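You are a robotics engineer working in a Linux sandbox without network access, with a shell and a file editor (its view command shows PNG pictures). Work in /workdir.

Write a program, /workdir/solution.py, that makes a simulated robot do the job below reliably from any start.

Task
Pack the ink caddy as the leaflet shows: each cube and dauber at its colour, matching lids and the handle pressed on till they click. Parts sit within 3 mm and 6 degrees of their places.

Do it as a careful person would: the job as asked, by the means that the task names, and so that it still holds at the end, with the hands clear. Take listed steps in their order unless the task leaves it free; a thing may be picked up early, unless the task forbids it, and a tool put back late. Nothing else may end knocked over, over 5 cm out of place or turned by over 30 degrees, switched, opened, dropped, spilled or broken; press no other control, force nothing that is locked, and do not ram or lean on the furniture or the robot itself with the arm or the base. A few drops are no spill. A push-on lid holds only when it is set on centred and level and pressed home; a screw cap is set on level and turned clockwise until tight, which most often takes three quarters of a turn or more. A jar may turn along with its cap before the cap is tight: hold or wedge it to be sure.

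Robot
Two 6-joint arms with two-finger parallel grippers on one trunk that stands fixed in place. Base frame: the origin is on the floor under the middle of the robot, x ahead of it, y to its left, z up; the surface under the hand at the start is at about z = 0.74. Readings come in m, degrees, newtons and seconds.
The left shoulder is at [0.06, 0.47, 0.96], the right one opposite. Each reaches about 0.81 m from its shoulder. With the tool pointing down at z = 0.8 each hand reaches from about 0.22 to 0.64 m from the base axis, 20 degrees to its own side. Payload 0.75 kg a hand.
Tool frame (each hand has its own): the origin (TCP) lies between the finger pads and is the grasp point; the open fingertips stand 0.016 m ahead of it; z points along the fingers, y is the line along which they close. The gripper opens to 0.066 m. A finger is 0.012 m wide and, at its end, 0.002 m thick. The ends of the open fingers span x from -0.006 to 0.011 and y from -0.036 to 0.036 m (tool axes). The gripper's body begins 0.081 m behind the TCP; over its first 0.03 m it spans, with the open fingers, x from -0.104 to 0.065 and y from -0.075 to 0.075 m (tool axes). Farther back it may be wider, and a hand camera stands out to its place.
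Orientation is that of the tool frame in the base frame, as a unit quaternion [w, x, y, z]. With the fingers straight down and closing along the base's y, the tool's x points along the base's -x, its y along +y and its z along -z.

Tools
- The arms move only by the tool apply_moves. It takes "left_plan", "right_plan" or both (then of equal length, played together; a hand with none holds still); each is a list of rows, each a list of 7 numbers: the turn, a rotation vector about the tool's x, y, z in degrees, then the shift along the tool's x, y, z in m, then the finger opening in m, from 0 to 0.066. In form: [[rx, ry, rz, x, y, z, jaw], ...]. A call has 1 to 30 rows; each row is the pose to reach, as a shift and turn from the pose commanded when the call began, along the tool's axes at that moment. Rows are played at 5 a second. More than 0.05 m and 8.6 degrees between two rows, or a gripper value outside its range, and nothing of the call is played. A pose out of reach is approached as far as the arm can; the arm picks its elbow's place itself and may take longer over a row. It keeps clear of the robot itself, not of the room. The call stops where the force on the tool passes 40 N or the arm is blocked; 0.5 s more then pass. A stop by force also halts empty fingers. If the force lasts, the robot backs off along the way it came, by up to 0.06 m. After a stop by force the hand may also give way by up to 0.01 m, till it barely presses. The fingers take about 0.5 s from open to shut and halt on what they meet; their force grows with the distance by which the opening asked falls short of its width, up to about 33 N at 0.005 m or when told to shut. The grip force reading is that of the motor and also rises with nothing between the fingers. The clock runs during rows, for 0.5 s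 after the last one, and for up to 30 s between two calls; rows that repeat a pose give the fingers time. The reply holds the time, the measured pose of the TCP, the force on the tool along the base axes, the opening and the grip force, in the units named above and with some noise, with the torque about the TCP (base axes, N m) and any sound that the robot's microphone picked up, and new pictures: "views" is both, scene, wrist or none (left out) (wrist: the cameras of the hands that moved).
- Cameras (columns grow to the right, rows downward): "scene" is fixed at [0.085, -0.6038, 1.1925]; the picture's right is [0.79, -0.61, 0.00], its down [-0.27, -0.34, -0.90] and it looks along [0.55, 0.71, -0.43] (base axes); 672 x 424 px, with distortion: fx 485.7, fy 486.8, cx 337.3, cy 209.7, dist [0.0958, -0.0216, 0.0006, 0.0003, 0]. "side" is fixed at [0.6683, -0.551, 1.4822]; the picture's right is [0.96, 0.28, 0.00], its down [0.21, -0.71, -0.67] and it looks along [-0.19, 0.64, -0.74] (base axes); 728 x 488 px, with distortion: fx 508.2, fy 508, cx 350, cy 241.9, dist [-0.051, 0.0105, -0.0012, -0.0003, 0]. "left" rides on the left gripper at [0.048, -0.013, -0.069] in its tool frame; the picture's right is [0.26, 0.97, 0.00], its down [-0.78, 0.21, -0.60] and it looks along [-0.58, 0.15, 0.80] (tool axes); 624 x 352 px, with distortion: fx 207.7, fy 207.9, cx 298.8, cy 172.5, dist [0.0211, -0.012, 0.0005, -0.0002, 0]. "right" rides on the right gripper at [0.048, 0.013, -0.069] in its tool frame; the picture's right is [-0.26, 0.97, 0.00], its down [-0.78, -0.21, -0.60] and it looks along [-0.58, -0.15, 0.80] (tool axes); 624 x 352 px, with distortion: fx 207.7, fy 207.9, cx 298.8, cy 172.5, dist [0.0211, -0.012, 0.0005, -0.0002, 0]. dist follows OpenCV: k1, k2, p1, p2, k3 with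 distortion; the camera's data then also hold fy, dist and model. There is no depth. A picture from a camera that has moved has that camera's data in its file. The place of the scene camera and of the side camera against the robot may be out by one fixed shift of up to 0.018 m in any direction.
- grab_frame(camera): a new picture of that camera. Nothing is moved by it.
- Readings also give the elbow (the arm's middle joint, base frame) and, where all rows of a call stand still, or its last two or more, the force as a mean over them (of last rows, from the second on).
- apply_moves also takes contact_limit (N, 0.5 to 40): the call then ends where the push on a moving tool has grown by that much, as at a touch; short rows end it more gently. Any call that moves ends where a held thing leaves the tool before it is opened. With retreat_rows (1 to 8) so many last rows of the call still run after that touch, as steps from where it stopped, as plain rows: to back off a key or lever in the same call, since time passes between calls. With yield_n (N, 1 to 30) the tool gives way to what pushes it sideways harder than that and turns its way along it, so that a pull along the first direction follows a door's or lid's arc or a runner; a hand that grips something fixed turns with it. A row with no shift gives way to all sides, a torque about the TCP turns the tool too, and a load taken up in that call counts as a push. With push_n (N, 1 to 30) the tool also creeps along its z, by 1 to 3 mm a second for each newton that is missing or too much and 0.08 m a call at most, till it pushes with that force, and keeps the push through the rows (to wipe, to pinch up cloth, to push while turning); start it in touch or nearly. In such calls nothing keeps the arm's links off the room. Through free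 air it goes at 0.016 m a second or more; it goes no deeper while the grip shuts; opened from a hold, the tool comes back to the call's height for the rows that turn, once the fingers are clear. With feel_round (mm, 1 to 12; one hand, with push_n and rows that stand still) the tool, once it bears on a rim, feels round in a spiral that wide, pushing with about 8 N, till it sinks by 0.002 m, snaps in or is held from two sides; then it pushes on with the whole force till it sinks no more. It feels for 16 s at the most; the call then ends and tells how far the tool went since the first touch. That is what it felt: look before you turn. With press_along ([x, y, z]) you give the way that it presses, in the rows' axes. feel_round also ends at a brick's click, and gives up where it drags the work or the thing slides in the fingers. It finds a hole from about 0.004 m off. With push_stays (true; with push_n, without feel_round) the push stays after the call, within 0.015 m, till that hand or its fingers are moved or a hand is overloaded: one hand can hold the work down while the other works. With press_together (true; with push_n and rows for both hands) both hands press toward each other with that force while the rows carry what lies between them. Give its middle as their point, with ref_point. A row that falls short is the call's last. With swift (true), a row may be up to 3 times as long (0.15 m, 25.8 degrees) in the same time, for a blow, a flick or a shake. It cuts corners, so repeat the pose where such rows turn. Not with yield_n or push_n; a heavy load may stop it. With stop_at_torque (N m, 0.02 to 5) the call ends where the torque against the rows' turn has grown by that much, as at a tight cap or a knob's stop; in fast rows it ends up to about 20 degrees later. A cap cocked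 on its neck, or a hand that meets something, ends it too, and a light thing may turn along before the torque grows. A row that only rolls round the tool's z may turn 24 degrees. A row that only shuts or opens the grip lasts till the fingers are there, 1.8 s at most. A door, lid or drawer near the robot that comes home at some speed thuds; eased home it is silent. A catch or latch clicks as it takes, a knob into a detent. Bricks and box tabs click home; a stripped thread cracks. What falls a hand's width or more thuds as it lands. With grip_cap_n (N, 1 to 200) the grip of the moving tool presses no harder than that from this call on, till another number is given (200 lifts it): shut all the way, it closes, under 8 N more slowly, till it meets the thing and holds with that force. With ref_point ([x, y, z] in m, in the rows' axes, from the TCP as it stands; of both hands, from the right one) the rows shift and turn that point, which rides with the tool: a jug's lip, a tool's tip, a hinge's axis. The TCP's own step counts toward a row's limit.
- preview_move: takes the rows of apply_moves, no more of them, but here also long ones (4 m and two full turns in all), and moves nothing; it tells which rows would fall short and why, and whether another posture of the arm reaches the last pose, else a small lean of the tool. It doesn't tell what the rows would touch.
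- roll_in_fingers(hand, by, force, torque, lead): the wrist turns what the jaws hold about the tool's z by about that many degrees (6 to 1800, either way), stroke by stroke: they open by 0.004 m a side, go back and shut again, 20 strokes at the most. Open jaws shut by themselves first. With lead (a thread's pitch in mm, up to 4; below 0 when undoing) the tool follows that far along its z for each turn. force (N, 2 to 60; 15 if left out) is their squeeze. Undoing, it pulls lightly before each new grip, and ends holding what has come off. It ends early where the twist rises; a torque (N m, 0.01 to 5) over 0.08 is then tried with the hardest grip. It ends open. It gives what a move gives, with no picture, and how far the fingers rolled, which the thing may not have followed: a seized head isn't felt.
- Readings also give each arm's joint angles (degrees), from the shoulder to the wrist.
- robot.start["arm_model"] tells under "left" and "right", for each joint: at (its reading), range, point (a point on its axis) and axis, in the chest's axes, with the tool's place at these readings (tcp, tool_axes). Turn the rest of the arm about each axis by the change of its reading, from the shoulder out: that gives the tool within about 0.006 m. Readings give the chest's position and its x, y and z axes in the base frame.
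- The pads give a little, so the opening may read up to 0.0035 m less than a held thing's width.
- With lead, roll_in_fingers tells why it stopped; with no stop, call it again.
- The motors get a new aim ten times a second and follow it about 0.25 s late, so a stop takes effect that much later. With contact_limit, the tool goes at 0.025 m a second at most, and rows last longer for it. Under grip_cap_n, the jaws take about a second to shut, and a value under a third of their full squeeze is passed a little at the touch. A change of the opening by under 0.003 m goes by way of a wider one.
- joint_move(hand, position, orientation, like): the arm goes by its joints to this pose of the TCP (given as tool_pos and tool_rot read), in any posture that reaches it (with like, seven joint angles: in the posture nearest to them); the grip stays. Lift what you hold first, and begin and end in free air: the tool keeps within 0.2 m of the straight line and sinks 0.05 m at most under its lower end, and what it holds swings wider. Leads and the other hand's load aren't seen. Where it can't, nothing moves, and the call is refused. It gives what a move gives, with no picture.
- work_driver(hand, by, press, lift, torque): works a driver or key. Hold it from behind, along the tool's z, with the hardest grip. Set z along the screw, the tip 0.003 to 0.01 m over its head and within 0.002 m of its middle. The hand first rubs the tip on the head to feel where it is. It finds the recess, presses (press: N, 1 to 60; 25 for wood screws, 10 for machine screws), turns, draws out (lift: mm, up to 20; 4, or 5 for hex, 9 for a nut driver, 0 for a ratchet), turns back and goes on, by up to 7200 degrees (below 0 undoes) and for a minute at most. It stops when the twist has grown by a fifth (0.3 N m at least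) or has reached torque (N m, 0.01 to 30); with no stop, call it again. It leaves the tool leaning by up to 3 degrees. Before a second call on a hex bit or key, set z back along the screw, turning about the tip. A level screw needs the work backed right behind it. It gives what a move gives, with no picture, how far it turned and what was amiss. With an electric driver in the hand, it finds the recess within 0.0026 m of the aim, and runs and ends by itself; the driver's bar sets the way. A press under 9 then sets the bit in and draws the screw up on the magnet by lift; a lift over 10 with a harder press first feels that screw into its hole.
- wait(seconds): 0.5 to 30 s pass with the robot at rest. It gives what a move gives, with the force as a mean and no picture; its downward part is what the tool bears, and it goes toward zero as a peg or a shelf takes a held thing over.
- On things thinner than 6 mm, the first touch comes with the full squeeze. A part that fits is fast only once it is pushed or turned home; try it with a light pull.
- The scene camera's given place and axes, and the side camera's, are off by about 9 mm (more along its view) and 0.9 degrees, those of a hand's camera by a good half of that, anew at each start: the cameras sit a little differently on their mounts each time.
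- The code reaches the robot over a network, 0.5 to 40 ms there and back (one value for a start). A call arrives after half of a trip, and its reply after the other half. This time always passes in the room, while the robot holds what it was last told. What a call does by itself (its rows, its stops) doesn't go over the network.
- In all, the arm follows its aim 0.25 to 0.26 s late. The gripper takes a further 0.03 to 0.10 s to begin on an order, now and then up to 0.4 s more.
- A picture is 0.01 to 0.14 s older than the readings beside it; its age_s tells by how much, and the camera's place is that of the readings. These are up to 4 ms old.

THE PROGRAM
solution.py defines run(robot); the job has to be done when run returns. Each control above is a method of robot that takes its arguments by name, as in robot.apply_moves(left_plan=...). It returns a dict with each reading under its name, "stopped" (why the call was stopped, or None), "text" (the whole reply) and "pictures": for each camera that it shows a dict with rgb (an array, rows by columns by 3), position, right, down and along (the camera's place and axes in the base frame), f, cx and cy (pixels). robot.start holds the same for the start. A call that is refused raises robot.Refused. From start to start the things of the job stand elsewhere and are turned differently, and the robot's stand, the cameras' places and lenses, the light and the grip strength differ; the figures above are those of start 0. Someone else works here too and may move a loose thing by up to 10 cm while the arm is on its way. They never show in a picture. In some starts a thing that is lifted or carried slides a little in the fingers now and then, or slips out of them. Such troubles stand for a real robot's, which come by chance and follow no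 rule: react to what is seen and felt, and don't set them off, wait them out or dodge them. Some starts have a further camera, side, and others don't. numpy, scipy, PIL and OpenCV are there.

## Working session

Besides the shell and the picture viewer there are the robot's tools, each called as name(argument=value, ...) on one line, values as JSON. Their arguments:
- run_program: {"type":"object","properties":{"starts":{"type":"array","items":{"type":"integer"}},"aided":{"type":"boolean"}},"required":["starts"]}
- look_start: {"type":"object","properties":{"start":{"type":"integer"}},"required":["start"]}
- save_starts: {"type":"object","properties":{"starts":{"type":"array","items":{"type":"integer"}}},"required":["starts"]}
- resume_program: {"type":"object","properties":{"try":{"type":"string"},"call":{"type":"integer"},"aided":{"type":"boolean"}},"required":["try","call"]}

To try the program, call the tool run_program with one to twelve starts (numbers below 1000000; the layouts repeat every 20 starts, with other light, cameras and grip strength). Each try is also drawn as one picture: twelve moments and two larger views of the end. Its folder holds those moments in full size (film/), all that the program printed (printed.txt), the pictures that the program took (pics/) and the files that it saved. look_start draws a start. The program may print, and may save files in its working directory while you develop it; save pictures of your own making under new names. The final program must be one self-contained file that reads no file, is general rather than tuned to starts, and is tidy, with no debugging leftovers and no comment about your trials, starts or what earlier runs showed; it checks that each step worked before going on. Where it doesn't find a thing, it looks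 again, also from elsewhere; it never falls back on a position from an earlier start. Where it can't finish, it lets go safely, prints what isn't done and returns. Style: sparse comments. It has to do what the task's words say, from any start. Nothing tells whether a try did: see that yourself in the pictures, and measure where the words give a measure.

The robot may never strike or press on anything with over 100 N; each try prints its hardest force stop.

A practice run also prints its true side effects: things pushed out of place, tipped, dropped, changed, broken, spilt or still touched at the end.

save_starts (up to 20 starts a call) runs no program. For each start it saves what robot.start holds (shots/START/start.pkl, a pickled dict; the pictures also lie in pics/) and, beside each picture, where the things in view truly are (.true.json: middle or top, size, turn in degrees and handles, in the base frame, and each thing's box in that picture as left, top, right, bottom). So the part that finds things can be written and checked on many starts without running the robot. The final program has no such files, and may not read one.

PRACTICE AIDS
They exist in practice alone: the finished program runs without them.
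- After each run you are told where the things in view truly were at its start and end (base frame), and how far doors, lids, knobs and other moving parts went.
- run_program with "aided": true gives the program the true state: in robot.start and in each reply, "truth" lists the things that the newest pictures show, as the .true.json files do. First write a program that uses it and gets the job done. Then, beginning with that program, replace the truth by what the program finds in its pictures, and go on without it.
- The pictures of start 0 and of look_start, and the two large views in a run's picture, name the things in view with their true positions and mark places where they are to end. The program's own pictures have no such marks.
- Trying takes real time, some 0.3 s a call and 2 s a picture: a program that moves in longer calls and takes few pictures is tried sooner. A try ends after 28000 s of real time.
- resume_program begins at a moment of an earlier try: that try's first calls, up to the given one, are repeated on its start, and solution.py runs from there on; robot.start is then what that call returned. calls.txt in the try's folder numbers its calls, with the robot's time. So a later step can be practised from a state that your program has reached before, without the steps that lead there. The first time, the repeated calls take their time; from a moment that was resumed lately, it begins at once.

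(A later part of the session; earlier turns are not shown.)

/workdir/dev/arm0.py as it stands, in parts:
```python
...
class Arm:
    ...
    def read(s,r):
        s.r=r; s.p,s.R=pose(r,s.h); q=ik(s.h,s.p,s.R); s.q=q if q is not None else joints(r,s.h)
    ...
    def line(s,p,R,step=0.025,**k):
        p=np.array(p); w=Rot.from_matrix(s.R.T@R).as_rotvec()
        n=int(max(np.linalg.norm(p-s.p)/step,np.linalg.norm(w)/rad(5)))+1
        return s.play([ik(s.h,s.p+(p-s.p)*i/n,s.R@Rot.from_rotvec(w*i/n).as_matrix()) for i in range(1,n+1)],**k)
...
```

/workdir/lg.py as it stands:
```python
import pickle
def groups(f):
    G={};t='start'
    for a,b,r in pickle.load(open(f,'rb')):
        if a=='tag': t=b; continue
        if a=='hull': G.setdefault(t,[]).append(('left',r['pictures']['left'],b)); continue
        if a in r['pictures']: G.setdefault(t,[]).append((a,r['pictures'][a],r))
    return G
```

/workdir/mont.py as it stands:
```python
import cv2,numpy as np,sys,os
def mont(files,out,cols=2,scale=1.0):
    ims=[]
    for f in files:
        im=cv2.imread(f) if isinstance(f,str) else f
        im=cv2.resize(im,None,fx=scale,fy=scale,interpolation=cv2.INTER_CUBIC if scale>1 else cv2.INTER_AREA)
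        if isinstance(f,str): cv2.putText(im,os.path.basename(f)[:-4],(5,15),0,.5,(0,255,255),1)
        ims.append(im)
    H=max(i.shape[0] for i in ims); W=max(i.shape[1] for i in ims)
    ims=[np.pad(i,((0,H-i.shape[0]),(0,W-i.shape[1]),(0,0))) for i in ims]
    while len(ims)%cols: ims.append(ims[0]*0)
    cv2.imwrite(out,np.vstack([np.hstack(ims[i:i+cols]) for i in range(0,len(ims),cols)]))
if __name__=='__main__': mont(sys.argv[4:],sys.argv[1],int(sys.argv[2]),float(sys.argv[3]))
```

View /workdir/v/a.png

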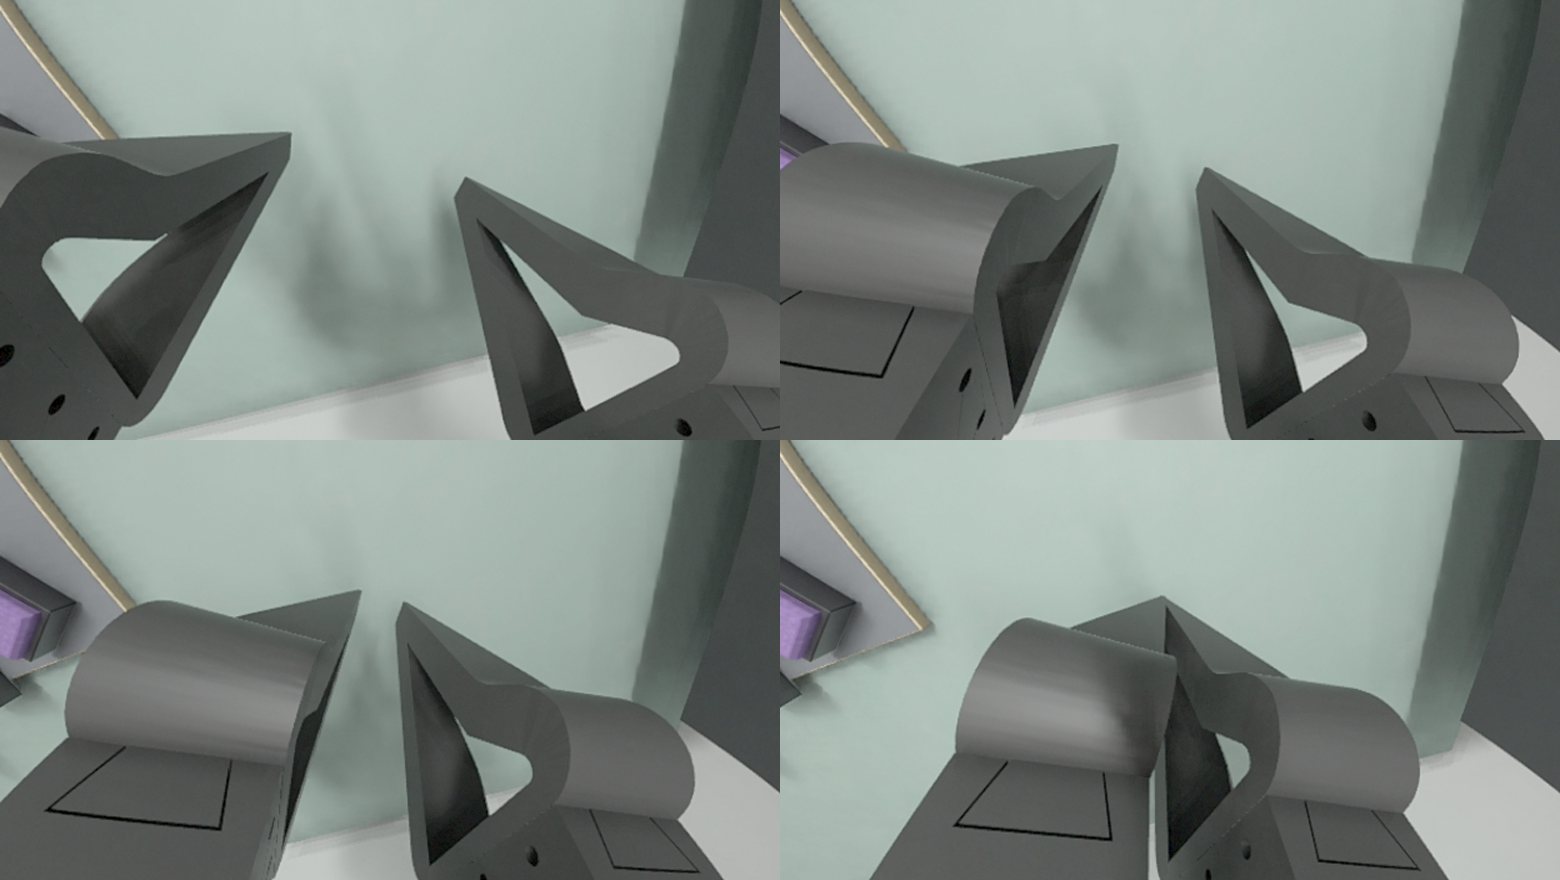

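```bash
cd /workdir; mkdir -p src; cat > src/a_geometry.py <<'E'
"""Packs the ink caddy in the leaflet's order: cubes, lids, daubers, handle.

The caddy is drawn into reach of both arms. All poses come from fitting the edges of
simple models to the wrist pictures; the caddy also serves to calibrate the arms.
"""
import itertools

import cv2
import numpy as np
from scipy.optimize import least_squares, linear_sum_assignment
from scipy.spatial.transform import Rotation

rad, deg, norm = np.radians, np.degrees, np.linalg.norm
MM = 0.001
X, Y, Z = np.eye(3)
TABLE = 0.74


# ---------------------------------------------------------------- geometry

def frame(R=np.eye(3), p=(0, 0, 0)):
    T = np.eye(4)
    T[:3, :3], T[:3, 3] = R, p
    return T


def shift(x=0, y=0, z=0):
    return frame(p=(x, y, z))


def inv(T):
    return frame(T[:3, :3].T, -T[:3, :3].T @ T[:3, 3])


def apply(T, points):
    return np.asarray(points) @ T[:3, :3].T + T[:3, 3]


def moved(T, step):
    return frame(T[:3, :3], T[:3, 3] + step)


def rx(a):
    c, s = np.cos(a), np.sin(a)
    return np.array([[1, 0, 0], [0, c, -s], [0, s, c]])


def ry(a):
    c, s = np.cos(a), np.sin(a)
    return np.array([[c, 0, s], [0, 1, 0], [-s, 0, c]])


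def rz(a):
    c, s = np.cos(a), np.sin(a)
    return np.array([[c, -s, 0], [s, c, 0], [0, 0, 1]])


def turn(vector):
    return cv2.Rodrigues(np.asarray(vector, float))[0]


def turn_of(R):
    return Rotation.from_matrix(R).as_rotvec()


def twist(x):
    return frame(turn(x[:3]), x[3:6])


def twist_of(T):
    return np.r_[turn_of(T[:3, :3]), T[:3, 3]]


def flat(x, y, yaw=0.0, z=TABLE):
    return frame(rz(yaw), (x, y, z))


def yaw_of(T):
    return np.arctan2(T[1, 0], T[0, 0])


def unit(v):
    v = np.asarray(v, float)
    return v / (norm(v, axis=-1, keepdims=True) + 1e-12)


def wrap(angle, period=2 * np.pi):
    return (angle + period / 2) % period - period / 2


def spread(degrees, millimetres):
    """Standard deviations of a twist."""
    return np.r_[rad(np.broadcast_to(degrees, 3)), MM * np.broadcast_to(millimetres, 3)]


def pointing(position, heading=0.0, lean=0.0):
    """Tool pose with the fingers down, leaning by so many degrees toward the heading."""
    return frame(rz(rad(heading)) @ ry(np.pi - rad(lean)), position)


class Box:
    def __init__(self, pose, half):
        self.pose, self.half = pose, np.asarray(half, float)

    def placed(self, T):
        return Box(T @ self.pose, self.half)

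    def distance(self, points):
        d = abs((points - self.pose[:3, 3]) @ self.pose[:3, :3]) - self.half
        return norm(np.maximum(d, 0), axis=-1) + np.minimum(d.max(-1), 0)

    def hides(self, points, eye, margin=0.0):
        local = inv(self.pose)
        start = apply(local, points)
        way = apply(local, eye) - start
        way[abs(way) < 1e-9] = 1e-9
        a, b = (-self.half - margin - start) / way, (self.half + margin - start) / way
        enter, leave = np.minimum(a, b).max(1), np.maximum(a, b).min(1)
        return (enter < leave) & (leave > 0) & (enter < 1)


def block(half_x, half_y, bottom, top, x=0.0, y=0.0):
    """An upright box, given in millimetres."""
    return Box(shift(x * MM, y * MM, (bottom + top) / 2 * MM), np.array([half_x, half_y, (top - bottom) / 2]) * MM)


# ---------------------------------------------------------------- kinematics

SIDE = {"left": 1, "right": -1}
UPPER_ARM, BEND, FOREARM, HAND = np.hypot(0.0596, 0.3), np.arctan2(0.0596, 0.3), 0.3, 0.1997
LOWEST, HIGHEST = rad([-170, -60, 23, -120, 9, -168]), rad([170, 68.5, 150, 120, 120, 168])


def shoulder(hand):
    return np.array([0.06, 0.47 * SIDE[hand], 0.96])


def forward(hand, q):
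    s = -SIDE[hand]
    waist = rz(s * q[0])
    forearm = waist @ ry(q[1] + q[2])
    R = forearm @ rz(s * q[3]) @ ry(q[4]) @ rz(s * q[5])
    upper = waist @ ry(q[1] + BEND)[:, 2] * UPPER_ARM
    return frame(R, shoulder(hand) + upper + forearm[:, 2] * FOREARM + R[:, 2] * HAND)


def inverse(hand, T):
    """Joint angles for a tool pose; beyond reach, those of the stretched arm."""
    s = -SIDE[hand]
    wrist = T[:3, 3] - T[:3, 2] * HAND - shoulder(hand)
    c = np.clip((wrist @ wrist - UPPER_ARM ** 2 - FOREARM ** 2) / (2 * UPPER_ARM * FOREARM), -1, 1)
    bend, waist = np.arccos(c), np.arctan2(wrist[1], wrist[0])
    upper = np.arctan2(np.hypot(*wrist[:2]), wrist[2]) - np.arctan2(FOREARM * np.sin(bend), UPPER_ARM + FOREARM * c)
    M = (rz(waist) @ ry(upper + bend)).T @ T[:3, :3]
    return np.array([s * waist, upper - BEND, bend + BEND, s * np.arctan2(M[1, 2], M[0, 2]),
                     np.arccos(np.clip(M[2, 2], -1, 1)), s * np.arctan2(M[2, 1], -M[2, 0])])


def within_limits(q):
    return bool(((q >= LOWEST) & (q <= HIGHEST)).all())


def nominal_mount(hand):
    s = SIDE[hand]
    along = unit([-0.5756, 0.1522 * s, 0.8034])
    right = unit(np.cross(along, Z)) * np.sign(np.cross(along, Z)[1])
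    return frame(np.c_[right, np.cross(along, right), along], (0.048, -0.013 * s, -0.069))


E
cat > src/b_vision.py <<'E'
# ---------------------------------------------------------------- pictures and edge fitting

DARK = -np.ones(3) / np.sqrt(3)


def sample(image, pixels):
    grid = np.asarray(pixels, np.float32)
    values = cv2.remap(image, grid.reshape(len(grid), -1, 2), None, cv2.INTER_LINEAR)
    return values.reshape(*grid.shape[:-1], *image.shape[2:])


class View:
    """A wrist picture, with the joint angles and the opening at which it was taken."""

    def __init__(self, picture, q, opening):
        self.q, self.opening = q, opening
        self.rgb = cv2.GaussianBlur(np.asarray(picture["rgb"], np.float32), (0, 0), 0.6)
        self.focal = np.array([picture["f"], picture.get("fy", picture["f"])])
        self.middle = np.array([picture["cx"], picture["cy"]])
        self.lens = np.array(picture.get("dist", np.zeros(5)), float)
        self.free = np.zeros(self.rgb.shape[:2], np.float32)
        self.free[2:-2, 2:-2] = 1
        self.pose = self.tool = None

    def pixels(self, points):
        """Projects points given in the camera's frame."""
        depth = np.maximum(points[..., 2], MM)
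        x, y = points[..., 0] / depth, points[..., 1] / depth
        k1, k2, p1, p2, k3 = self.lens
        r = np.minimum(x * x + y * y, 3.6)
        gain = 1 + r * (k1 + r * (k2 + r * k3))
        x, y = x * gain + 2 * p1 * x * y + p2 * (r + 2 * x * x), y * gain + p1 * (r + 2 * y * y) + 2 * p2 * x * y
        return np.stack([x, y], -1) * self.focal + self.middle

    def project(self, points):
        return self.pixels(apply(inv(self.pose), points))

    def on_plane(self, pixels, height):
        pixels = np.asarray(pixels, float)
        rays = np.concatenate([(pixels - self.middle) / self.focal, np.ones_like(pixels[..., :1])], -1)
        for _ in range(5):
            rays[..., :2] -= (self.pixels(rays) - pixels) / self.focal
        rays = rays @ self.pose[:3, :3].T
        return self.pose[:3, 3] + rays * ((height - self.pose[2, 3]) / np.minimum(rays[..., 2:], -0.02))

    def shows(self, points):
        return sample(self.free, self.project(np.atleast_2d(points))) > 0.99


def edge_rows(points, along, inward, contrast):
    """Edge samples: place, direction, the way to the inner side, and the colour step going in."""
    return np.concatenate(np.broadcast_arrays(*map(np.atleast_2d, (points, along, inward, contrast))), 1).astype(float)


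def line_edge(a, b, inward, contrast, count):
    a, b = np.asarray(a, float), np.asarray(b, float)
    return edge_rows(a + (b - a) * ((np.arange(count) + 0.8) / (count + 0.6))[:, None], unit(b - a), inward, contrast)


def circle_edge(centre, radius, contrast, count=16):
    a = np.arange(count) * 2 * np.pi / count
    out = np.c_[np.cos(a), np.sin(a), 0 * a]
    return edge_rows(centre + radius * out, np.cross(Z, out), -out, contrast)


def square_edges(centre, half_x, half_y, contrast, count):
    corners = centre + np.array([[1, 1, 0], [-1, 1, 0], [-1, -1, 0], [1, -1, 0]]) * [half_x, half_y, 0]
    return np.vstack([line_edge(a, b, unit(centre - (a + b) / 2), contrast, count)
                      for a, b in zip(corners, np.roll(corners, -1, 0))])


def match_edges(view, T, edges, reach):
    """Seeks each edge across its line. Gives which are in view, their normals, the place found and its strength."""
    points = apply(T, edges[:, :3])
    at = view.pixels(points)
    along = view.pixels(points + 1e-4 * edges[:, 3:6] @ T[:3, :3].T) - at
    inward = view.pixels(points + 1e-4 * edges[:, 6:9] @ T[:3, :3].T) - at
    normal = unit(along[:, ::-1] * [-1, 1])
    normal *= np.where((normal * inward).sum(1) < 0, -1, 1)[:, None]
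    steps = np.arange(-reach - 1, reach + 1.1, 0.5)
    track = at[:, None] + normal[:, None] * steps[:, None]
    level = (sample(view.rgb, track) * edges[:, None, 9:]).sum(2)
    free = sample(view.free, track) > 0.99
    slope = level[:, 2:] - level[:, :-2]
    before, here, after = slope[:, :-2], slope[:, 1:-1], slope[:, 2:]
    peaks = (here >= before) & (here >= after) & (here > 2.5) & free[:, :-4] & free[:, 4:]
    merit = peaks * np.sqrt(np.maximum(here, 0)) * np.exp(-0.5 * (steps[2:-2] / (0.7 * reach)) ** 2)
    pick = np.arange(len(edges)), merit.argmax(1)
    a, b, c = before[pick], here[pick], after[pick]
    offset = steps[2:-2][pick[1]] + 0.25 * (a - c) / np.minimum(a - 2 * b + c, -1e-6)
    seen = free[:, len(steps) // 2] & (points[:, 2] > 0.015)
    return seen, normal, at + normal * offset[:, None], np.where(peaks[pick] & seen, b, 0)


class Fit:
    """A fitted pose, with the share and number of the model's visible edge samples that lie on real edges."""

    def __init__(self, pose, share=0.0, count=0.0, information=None):
        self.pose, self.share, self.count, self.information = pose, share, count, information


def fit_pose(views, model, pose, sigma, reaches=(6, 4, 3, 2, 2), others=(), prior=None):
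    """Refines a pose on the views. The model gives its edge samples for an eye in its own frame."""
    prior = inv(pose if prior is None else prior)
    fit = Fit(pose)
    for reach in reaches:
        rows, misses, strengths, visible = [], [], [], 0
        for view in views:
            eye = view.pose[:3, 3]
            edges = model(apply(inv(pose), eye))
            for box in others:
                edges = edges[~box.hides(apply(pose, edges[:, :3]), eye, MM)]
            if not len(edges):
                continue
            T = inv(view.pose) @ pose
            seen, normal, found, strength = match_edges(view, T, edges, reach)
            visible += seen.sum()
            use = strength > 0
            points, normal = edges[use, :3], normal[use]
            local = apply(T, points)
            at = view.pixels(local)
            by_shift = np.stack([((view.pixels(local + 1e-5 * T[:3, k]) - at) * normal).sum(1) for k in range(3)], 1) / 1e-5
            rows.append(np.c_[np.cross(points, by_shift), by_shift])
            misses.append(((found[use] - at) * normal).sum(1))
            strengths.append(np.minimum(strength[use] / 10, 1))
        if sum(map(len, misses)) < 8:
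            return Fit(pose)
        J, miss, strength = np.vstack(rows), np.concatenate(misses), np.concatenate(strengths)
        off, step = twist_of(prior @ pose), np.zeros(6)
        for scale in np.array([0.5, 0.3, 0.2, 0.2]) * reach:
            weight = strength / (1 + ((miss - J @ step) / scale) ** 2) ** 2 / (0.4 * reach) ** 2
            information = J.T @ (J * weight[:, None])
            step = np.linalg.solve(information + np.diag(sigma ** -2.0), J.T @ (weight * miss) - off / sigma ** 2)
        pose = pose @ twist(step)
        count = (strength * np.exp(-0.5 * ((miss - J @ step) / 0.7) ** 2)).sum()
        fit = Fit(pose, count / max(visible, 1), count, information)
    return fit


E
cat > src/c_caddy.py <<'E'
# ---------------------------------------------------------------- the caddy

PITCH, DECK, SPINE, POCKET_FLOOR = 56 * MM, 20 * MM, 32 * MM, 14 * MM
SLOTS = [(column, row) for row in (1, -1) for column in (-1, 0, 1)]
CADDY_BOXES = [block(100, 82, 0, 20), block(98, 29, 20, 32)]


def pocket(slot, height=POCKET_FLOOR):
    return np.array([slot[0] * PITCH, slot[1] * 51 * MM, height])


def colour_bar(slot):
    return np.array([slot[0] * PITCH, slot[1] * 74.5 * MM, DECK])


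def hole(slot, height=SPINE):
    return np.array([slot[0] * PITCH, slot[1] * 15 * MM, height])


def caddy_marks():
    rows = []
    for slot in SLOTS:
        rows += [square_edges(pocket(slot, DECK), 17.1 * MM, 17.1 * MM, DARK, 5), circle_edge(hole(slot), 11.3 * MM, DARK)]
        for s in (-1, 1):
            middle = colour_bar(slot) + s * 3.5 * MM * Y
            rows += [line_edge(middle - 13 * MM * X, middle + 13 * MM * X, -s * Y, DARK, 4),
                     edge_rows(colour_bar(slot) + s * 14.9 * MM * X, Y, -s * X, DARK)]
    for s in (-1, 1):
        rows += [square_edges(np.array([s * 87 * MM, 0, SPINE]), 5.25 * MM, 7.25 * MM, DARK, 2),
                 line_edge((-0.09, s * 0.08, DECK), (0.09, s * 0.08, DECK), s * Y, DARK, 14)]
        rows += [line_edge((s * 0.098, t * 0.035, DECK), (s * 0.098, t * 0.075, DECK), s * X, DARK, 4) for t in (-1, 1)]
    return np.vstack(rows)


CADDY_MARKS = caddy_marks()


def caddy_edges(eye):
    behind = CADDY_BOXES[1].hides(CADDY_MARKS[:, :3], eye, 1.5 * MM)
    return CADDY_MARKS[~behind | (CADDY_MARKS[:, 2] > DECK + MM)]


def band_pass(image, valid):
    def blur(sigma):
        return cv2.GaussianBlur(image * valid, (0, 0), sigma) / (cv2.GaussianBlur(valid, (0, 0), sigma) + 1e-3)
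    return np.tanh(3 * (blur(0.8) - blur(5))) * valid


def seek_caddy(view):
    """Finds the caddy anywhere in a view by matching its pattern in a picture of the table from above."""
    cell = 3 * MM
    x, y = np.meshgrid(np.arange(0.12, 0.82, cell), np.arange(-0.36, 0.42, cell))
    pixels = view.project(np.stack([x, y, 0 * x + TABLE + 0.024], -1))
    image = band_pass(np.log(sample(view.rgb.min(2), pixels) + 12), (sample(view.free, pixels) > 0.99).astype(np.float32))
    a, b = np.meshgrid(*[np.arange(-46, 47) * cell] * 2)
    guesses = []
    for yaw in rad(np.arange(0, 180, 5)):
        u, v = abs(a * np.cos(yaw) + b * np.sin(yaw)), abs(b * np.cos(yaw) - a * np.sin(yaw))
        across = np.minimum(u, abs(u - PITCH))
        dark = (across < 0.017) & (abs(v - 0.051) < 0.017) | (np.hypot(across, v - 0.015) < 0.011)
        dark |= (across < 0.015) & (abs(v - 0.0745) < 0.0035)
        pattern = np.where((u > 0.098) | (v > 0.08), -0.6, -1.0 * dark).astype(np.float32)
        score = cv2.filter2D(image, -1, band_pass(pattern, np.ones_like(pattern)), borderType=cv2.BORDER_CONSTANT)
        best = np.unravel_index(score.argmax(), score.shape)
        guesses.append((score[best], flat(x[best], y[best], yaw)))
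    guesses.sort(key=lambda guess: -guess[0])
    fits = [fit_pose([view], caddy_edges, pose, spread(4, 15), (8, 6, 5, 4, 3, 2, 2)) for _, pose in guesses[:4]]
    return max(fits, key=lambda fit: fit.count)


E
cat > dv.py <<'E'
import glob,pickle,time,sys,json
exec(''.join(open(f).read() for f in sorted(glob.glob('/workdir/src/*.py'))))
from mont import mont
from lg import groups
np.set_printoptions(precision=2,suppress=True,linewidth=170)
def toolpose(r,h):
    w,x,y,z=r[h+'_tool_rot']; return frame(Rotation.from_quat([x,y,z,w]).as_matrix(),r[h+'_tool_pos'])
def mkview(h,pic,r):
    T=toolpose(r,h); v=View(pic,inverse(h,T),r[h+'_width']); v.tool=T; v.pose=T@nominal_mount(h); v.hand=h; return v
def darkmask(v):
    d=(v.rgb.max(2)<62).astype(np.uint8); d=cv2.morphologyEx(d,cv2.MORPH_OPEN,np.ones((5,5)))
    n,l=cv2.connectedComponents(d); m=np.isin(l,[k for k in np.unique(l[-3:]) if k]); v.free*=1-cv2.dilate(m.astype(np.uint8),np.ones((7,7)))
def draw(v,items,scale=2,crop=None,gamma=1):
    im=cv2.resize((255*(np.clip(v.rgb,0,255)/255)**gamma).astype(np.uint8)[:,:,::-1],None,fx=scale,fy=scale,interpolation=cv2.INTER_CUBIC)
    for model,T in items:
        e=model(apply(inv(T),v.pose[:3,3]))
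        if not len(e): continue
        seen,n,found,st=match_edges(v,inv(v.pose)@T,e,2); at=v.project(apply(T,e[:,:3]))
        for p,s,f,k in zip(at,seen,found,st):
            c=(255,0,255) if not s else (0,255,0) if k>0 and norm(f-p)<.8 else (0,0,255)
            if abs(p).max()<2000: cv2.circle(im,tuple((((p+.5)*scale-.5)*16).astype(int)),16,c,-1,cv2.LINE_AA,4)
    if crop is not None: im=im[max(0,int(crop[0]*scale)):int(crop[1]*scale),max(0,int(crop[2]*scale)):int(crop[3]*scale)]
    return im.copy()
E
cat > t5.py <<'E'
from dv import *
G=groups('runs/006_start7/log.pkl'); out={}
for h in SIDE:
    print(nominal_mount(h)[:3,:3].T.round(4).tolist())
    out[h]=[]
    for a,pic,r in G['caddy'+h]+(G['hull'][:0]):
        v=mkview(h,pic,r); darkmask(v); t=time.time(); f=seek_caddy(v)
        print(h,f.pose[:3,3]*1000,deg(twist_of(f.pose)[:3]),round(f.share,2),round(f.count),round(time.time()-t,2), None if f.information is None else np.sqrt(np.diag(np.linalg.inv(f.information)))*[57,57,57,1e3,1e3,1e3])
        out[h].append((v.q,inv(v.pose)@f.pose,f.share,f.count))
pickle.dump(out,open('c7.pkl','wb'))
E
python3 t5.py
```

```text
[[0.2556, 0.9668, -0.0], [-0.7767, 0.2054, -0.5954], [-0.5756, 0.1522, 0.8034]]
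left [434.91  60.19 730.79] [ 1.67  4.55 81.42] 0.91 266 0.5 [0.2  0.21 0.11 0.17 0.24 0.34]
left [443.93  62.59 733.01] [-2.58  3.33 82.12] 0.51 124 0.48 [0.25 0.24 0.11 0.17 0.22 0.27]
left [439.21  13.72 731.97] [-0.22  2.95 82.43] 0.35 78 0.48 [0.37 0.27 0.18 0.29 0.43 0.36]
left [440.44   7.85 735.24] [-2.2   0.94 83.2 ] 0.38 87 0.49 [0.24 0.28 0.14 0.19 0.28 0.41]
left [447.33  67.89 730.26] [ 1.79  3.78 82.95] 0.98 139 0.49 [0.36 0.26 0.07 0.13 0.14 0.34]
left [438.28  63.54 731.32] [ 1.44  4.54 82.16] 0.93 246 0.49 [0.21 0.19 0.1  0.1  0.22 0.23]
left [446.15  64.05 731.96] [-0.52  0.09 82.89] 0.59 82 0.47 [0.26 0.43 0.16 0.37 0.26 0.4 ]
left [431.39  56.45 732.7 ] [ 1.14  4.87 81.11] 0.86 253 0.42 [0.3  0.32 0.14 0.2  0.4  0.59]
[[-0.2556, 0.9668, 0.0], [-0.7767, -0.2054, -0.5954], [-0.5756, -0.1522, 0.8034]]
right [447.34  57.77 737.43] [-3.17  0.76 86.25] 0.93 185 0.45 [0.23 0.25 0.12 0.21 0.23 0.31]
right [440.3   59.48 734.49] [-3.03  1.08 86.88] 0.92 145 0.4 [0.17 0.15 0.08 0.19 0.13 0.17]
right [447.28  63.94 738.84] [-4.76  0.92 86.91] 0.86 198 0.42 [0.15 0.15 0.12 0.21 0.26 0.2 ]
right [444.63  60.31 734.91] [-4.62 -0.14 87.14] 0.89 230 0.38 [0.13 0.13 0.1  0.23 0.15 0.19]
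right [445.2   61.99 737.14] [-4.6   0.36 86.86] 0.92 203 0.36 [0.15 0.12 0.07 0.28 0.08 0.25]
right [443.34  57.21 734.75] [-3.55  1.14 86.59] 0.87 251 0.34 [0.19 0.17 0.13 0.38 0.3  0.42]
right [ 521.35 -271.75  740.64] [-2.37  0.19 52.52] 0.23 29 0.3 [0.39 0.37 0.65 0.97 2.37 1.1 ]
right [444.72  57.87 736.48] [-2.66  0.65 86.04] 0.89 126 0.31 [0.38 0.41 0.18 0.4  0.42 0.63]
```

```bash
cd /workdir && ls && cat src/a_geometry.py
```

```text
c7.pkl
caddyfit.pkl
dev
dv.py
fitcaddy.py
lg.py
mont.py
pics
runs
shots
show_truth.py
solution.py
src
start0
t1.py
t2.py
t3.py
t4.py
t5.py
v
"""Packs the ink caddy in the leaflet's order: cubes, lids, daubers, handle.

The caddy is drawn into reach of both arms. All poses come from fitting the edges of
simple models to the wrist pictures; the caddy also serves to calibrate the arms.
"""
import itertools

import cv2
import numpy as np
from scipy.optimize import least_squares, linear_sum_assignment
from scipy.spatial.transform import Rotation

rad, deg, norm = np.radians, np.degrees, np.linalg.norm
MM = 0.001
X, Y, Z = np.eye(3)
TABLE = 0.74


# ---------------------------------------------------------------- geometry

def frame(R=np.eye(3), p=(0, 0, 0)):
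    T = np.eye(4)
    T[:3, :3], T[:3, 3] = R, p
    return T


def shift(x=0, y=0, z=0):
    return frame(p=(x, y, z))


def inv(T):
    return frame(T[:3, :3].T, -T[:3, :3].T @ T[:3, 3])


def apply(T, points):
    return np.asarray(points) @ T[:3, :3].T + T[:3, 3]


def moved(T, step):
    return frame(T[:3, :3], T[:3, 3] + step)


def rx(a):
    c, s = np.cos(a), np.sin(a)
    return np.array([[1, 0, 0], [0, c, -s], [0, s, c]])


def ry(a):
    c, s = np.cos(a), np.sin(a)
    return np.array([[c, 0, s], [0, 1, 0], [-s, 0, c]])


def rz(a):
    c, s = np.cos(a), np.sin(a)
    return np.array([[c, -s, 0], [s, c, 0], [0, 0, 1]])


def turn(vector):
    return cv2.Rodrigues(np.asarray(vector, float))[0]


def turn_of(R):
    return Rotation.from_matrix(R).as_rotvec()


def twist(x):
    return frame(turn(x[:3]), x[3:6])


def twist_of(T):
    return np.r_[turn_of(T[:3, :3]), T[:3, 3]]


def flat(x, y, yaw=0.0, z=TABLE):
    return frame(rz(yaw), (x, y, z))


def yaw_of(T):
    return np.arctan2(T[1, 0], T[0, 0])


def unit(v):
    v = np.asarray(v, float)
    return v / (norm(v, axis=-1, keepdims=True) + 1e-12)


def wrap(angle, period=2 * np.pi):
    return (angle + period / 2) % period - period / 2


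def spread(degrees, millimetres):
    """Standard deviations of a twist."""
    return np.r_[rad(np.broadcast_to(degrees, 3)), MM * np.broadcast_to(millimetres, 3)]


def pointing(position, heading=0.0, lean=0.0):
    """Tool pose with the fingers down, leaning by so many degrees toward the heading."""
    return frame(rz(rad(heading)) @ ry(np.pi - rad(lean)), position)


class Box:
    def __init__(self, pose, half):
        self.pose, self.half = pose, np.asarray(half, float)

    def placed(self, T):
        return Box(T @ self.pose, self.half)

    def distance(self, points):
        d = abs((points - self.pose[:3, 3]) @ self.pose[:3, :3]) - self.half
        return norm(np.maximum(d, 0), axis=-1) + np.minimum(d.max(-1), 0)

    def hides(self, points, eye, margin=0.0):
        local = inv(self.pose)
        start = apply(local, points)
        way = apply(local, eye) - start
        way[abs(way) < 1e-9] = 1e-9
        a, b = (-self.half - margin - start) / way, (self.half + margin - start) / way
        enter, leave = np.minimum(a, b).max(1), np.maximum(a, b).min(1)
        return (enter < leave) & (leave > 0) & (enter < 1)


def block(half_x, half_y, bottom, top, x=0.0, y=0.0):
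    """An upright box, given in millimetres."""
    return Box(shift(x * MM, y * MM, (bottom + top) / 2 * MM), np.array([half_x, half_y, (top - bottom) / 2]) * MM)


# ---------------------------------------------------------------- kinematics

SIDE = {"left": 1, "right": -1}
UPPER_ARM, BEND, FOREARM, HAND = np.hypot(0.0596, 0.3), np.arctan2(0.0596, 0.3), 0.3, 0.1997
LOWEST, HIGHEST = rad([-170, -60, 23, -120, 9, -168]), rad([170, 68.5, 150, 120, 120, 168])


def shoulder(hand):
    return np.array([0.06, 0.47 * SIDE[hand], 0.96])


def forward(hand, q):
    s = -SIDE[hand]
    waist = rz(s * q[0])
    forearm = waist @ ry(q[1] + q[2])
    R = forearm @ rz(s * q[3]) @ ry(q[4]) @ rz(s * q[5])
    upper = waist @ ry(q[1] + BEND)[:, 2] * UPPER_ARM
    return frame(R, shoulder(hand) + upper + forearm[:, 2] * FOREARM + R[:, 2] * HAND)


def inverse(hand, T):
    """Joint angles for a tool pose; beyond reach, those of the stretched arm."""
    s = -SIDE[hand]
    wrist = T[:3, 3] - T[:3, 2] * HAND - shoulder(hand)
    c = np.clip((wrist @ wrist - UPPER_ARM ** 2 - FOREARM ** 2) / (2 * UPPER_ARM * FOREARM), -1, 1)
    bend, waist = np.arccos(c), np.arctan2(wrist[1], wrist[0])
    upper = np.arctan2(np.hypot(*wrist[:2]), wrist[2]) - np.arctan2(FOREARM * np.sin(bend), UPPER_ARM + FOREARM * c)
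    M = (rz(waist) @ ry(upper + bend)).T @ T[:3, :3]
    return np.array([s * waist, upper - BEND, bend + BEND, s * np.arctan2(M[1, 2], M[0, 2]),
                     np.arccos(np.clip(M[2, 2], -1, 1)), s * np.arctan2(M[2, 1], -M[2, 0])])


def within_limits(q):
    return bool(((q >= LOWEST) & (q <= HIGHEST)).all())


def nominal_mount(hand):
    s = SIDE[hand]
    along = unit([-0.5756, 0.1522 * s, 0.8034])
    right = unit(np.cross(along, Z)) * np.sign(np.cross(along, Z)[1])
    return frame(np.c_[right, np.cross(along, right), along], (0.048, -0.013 * s, -0.069))
```

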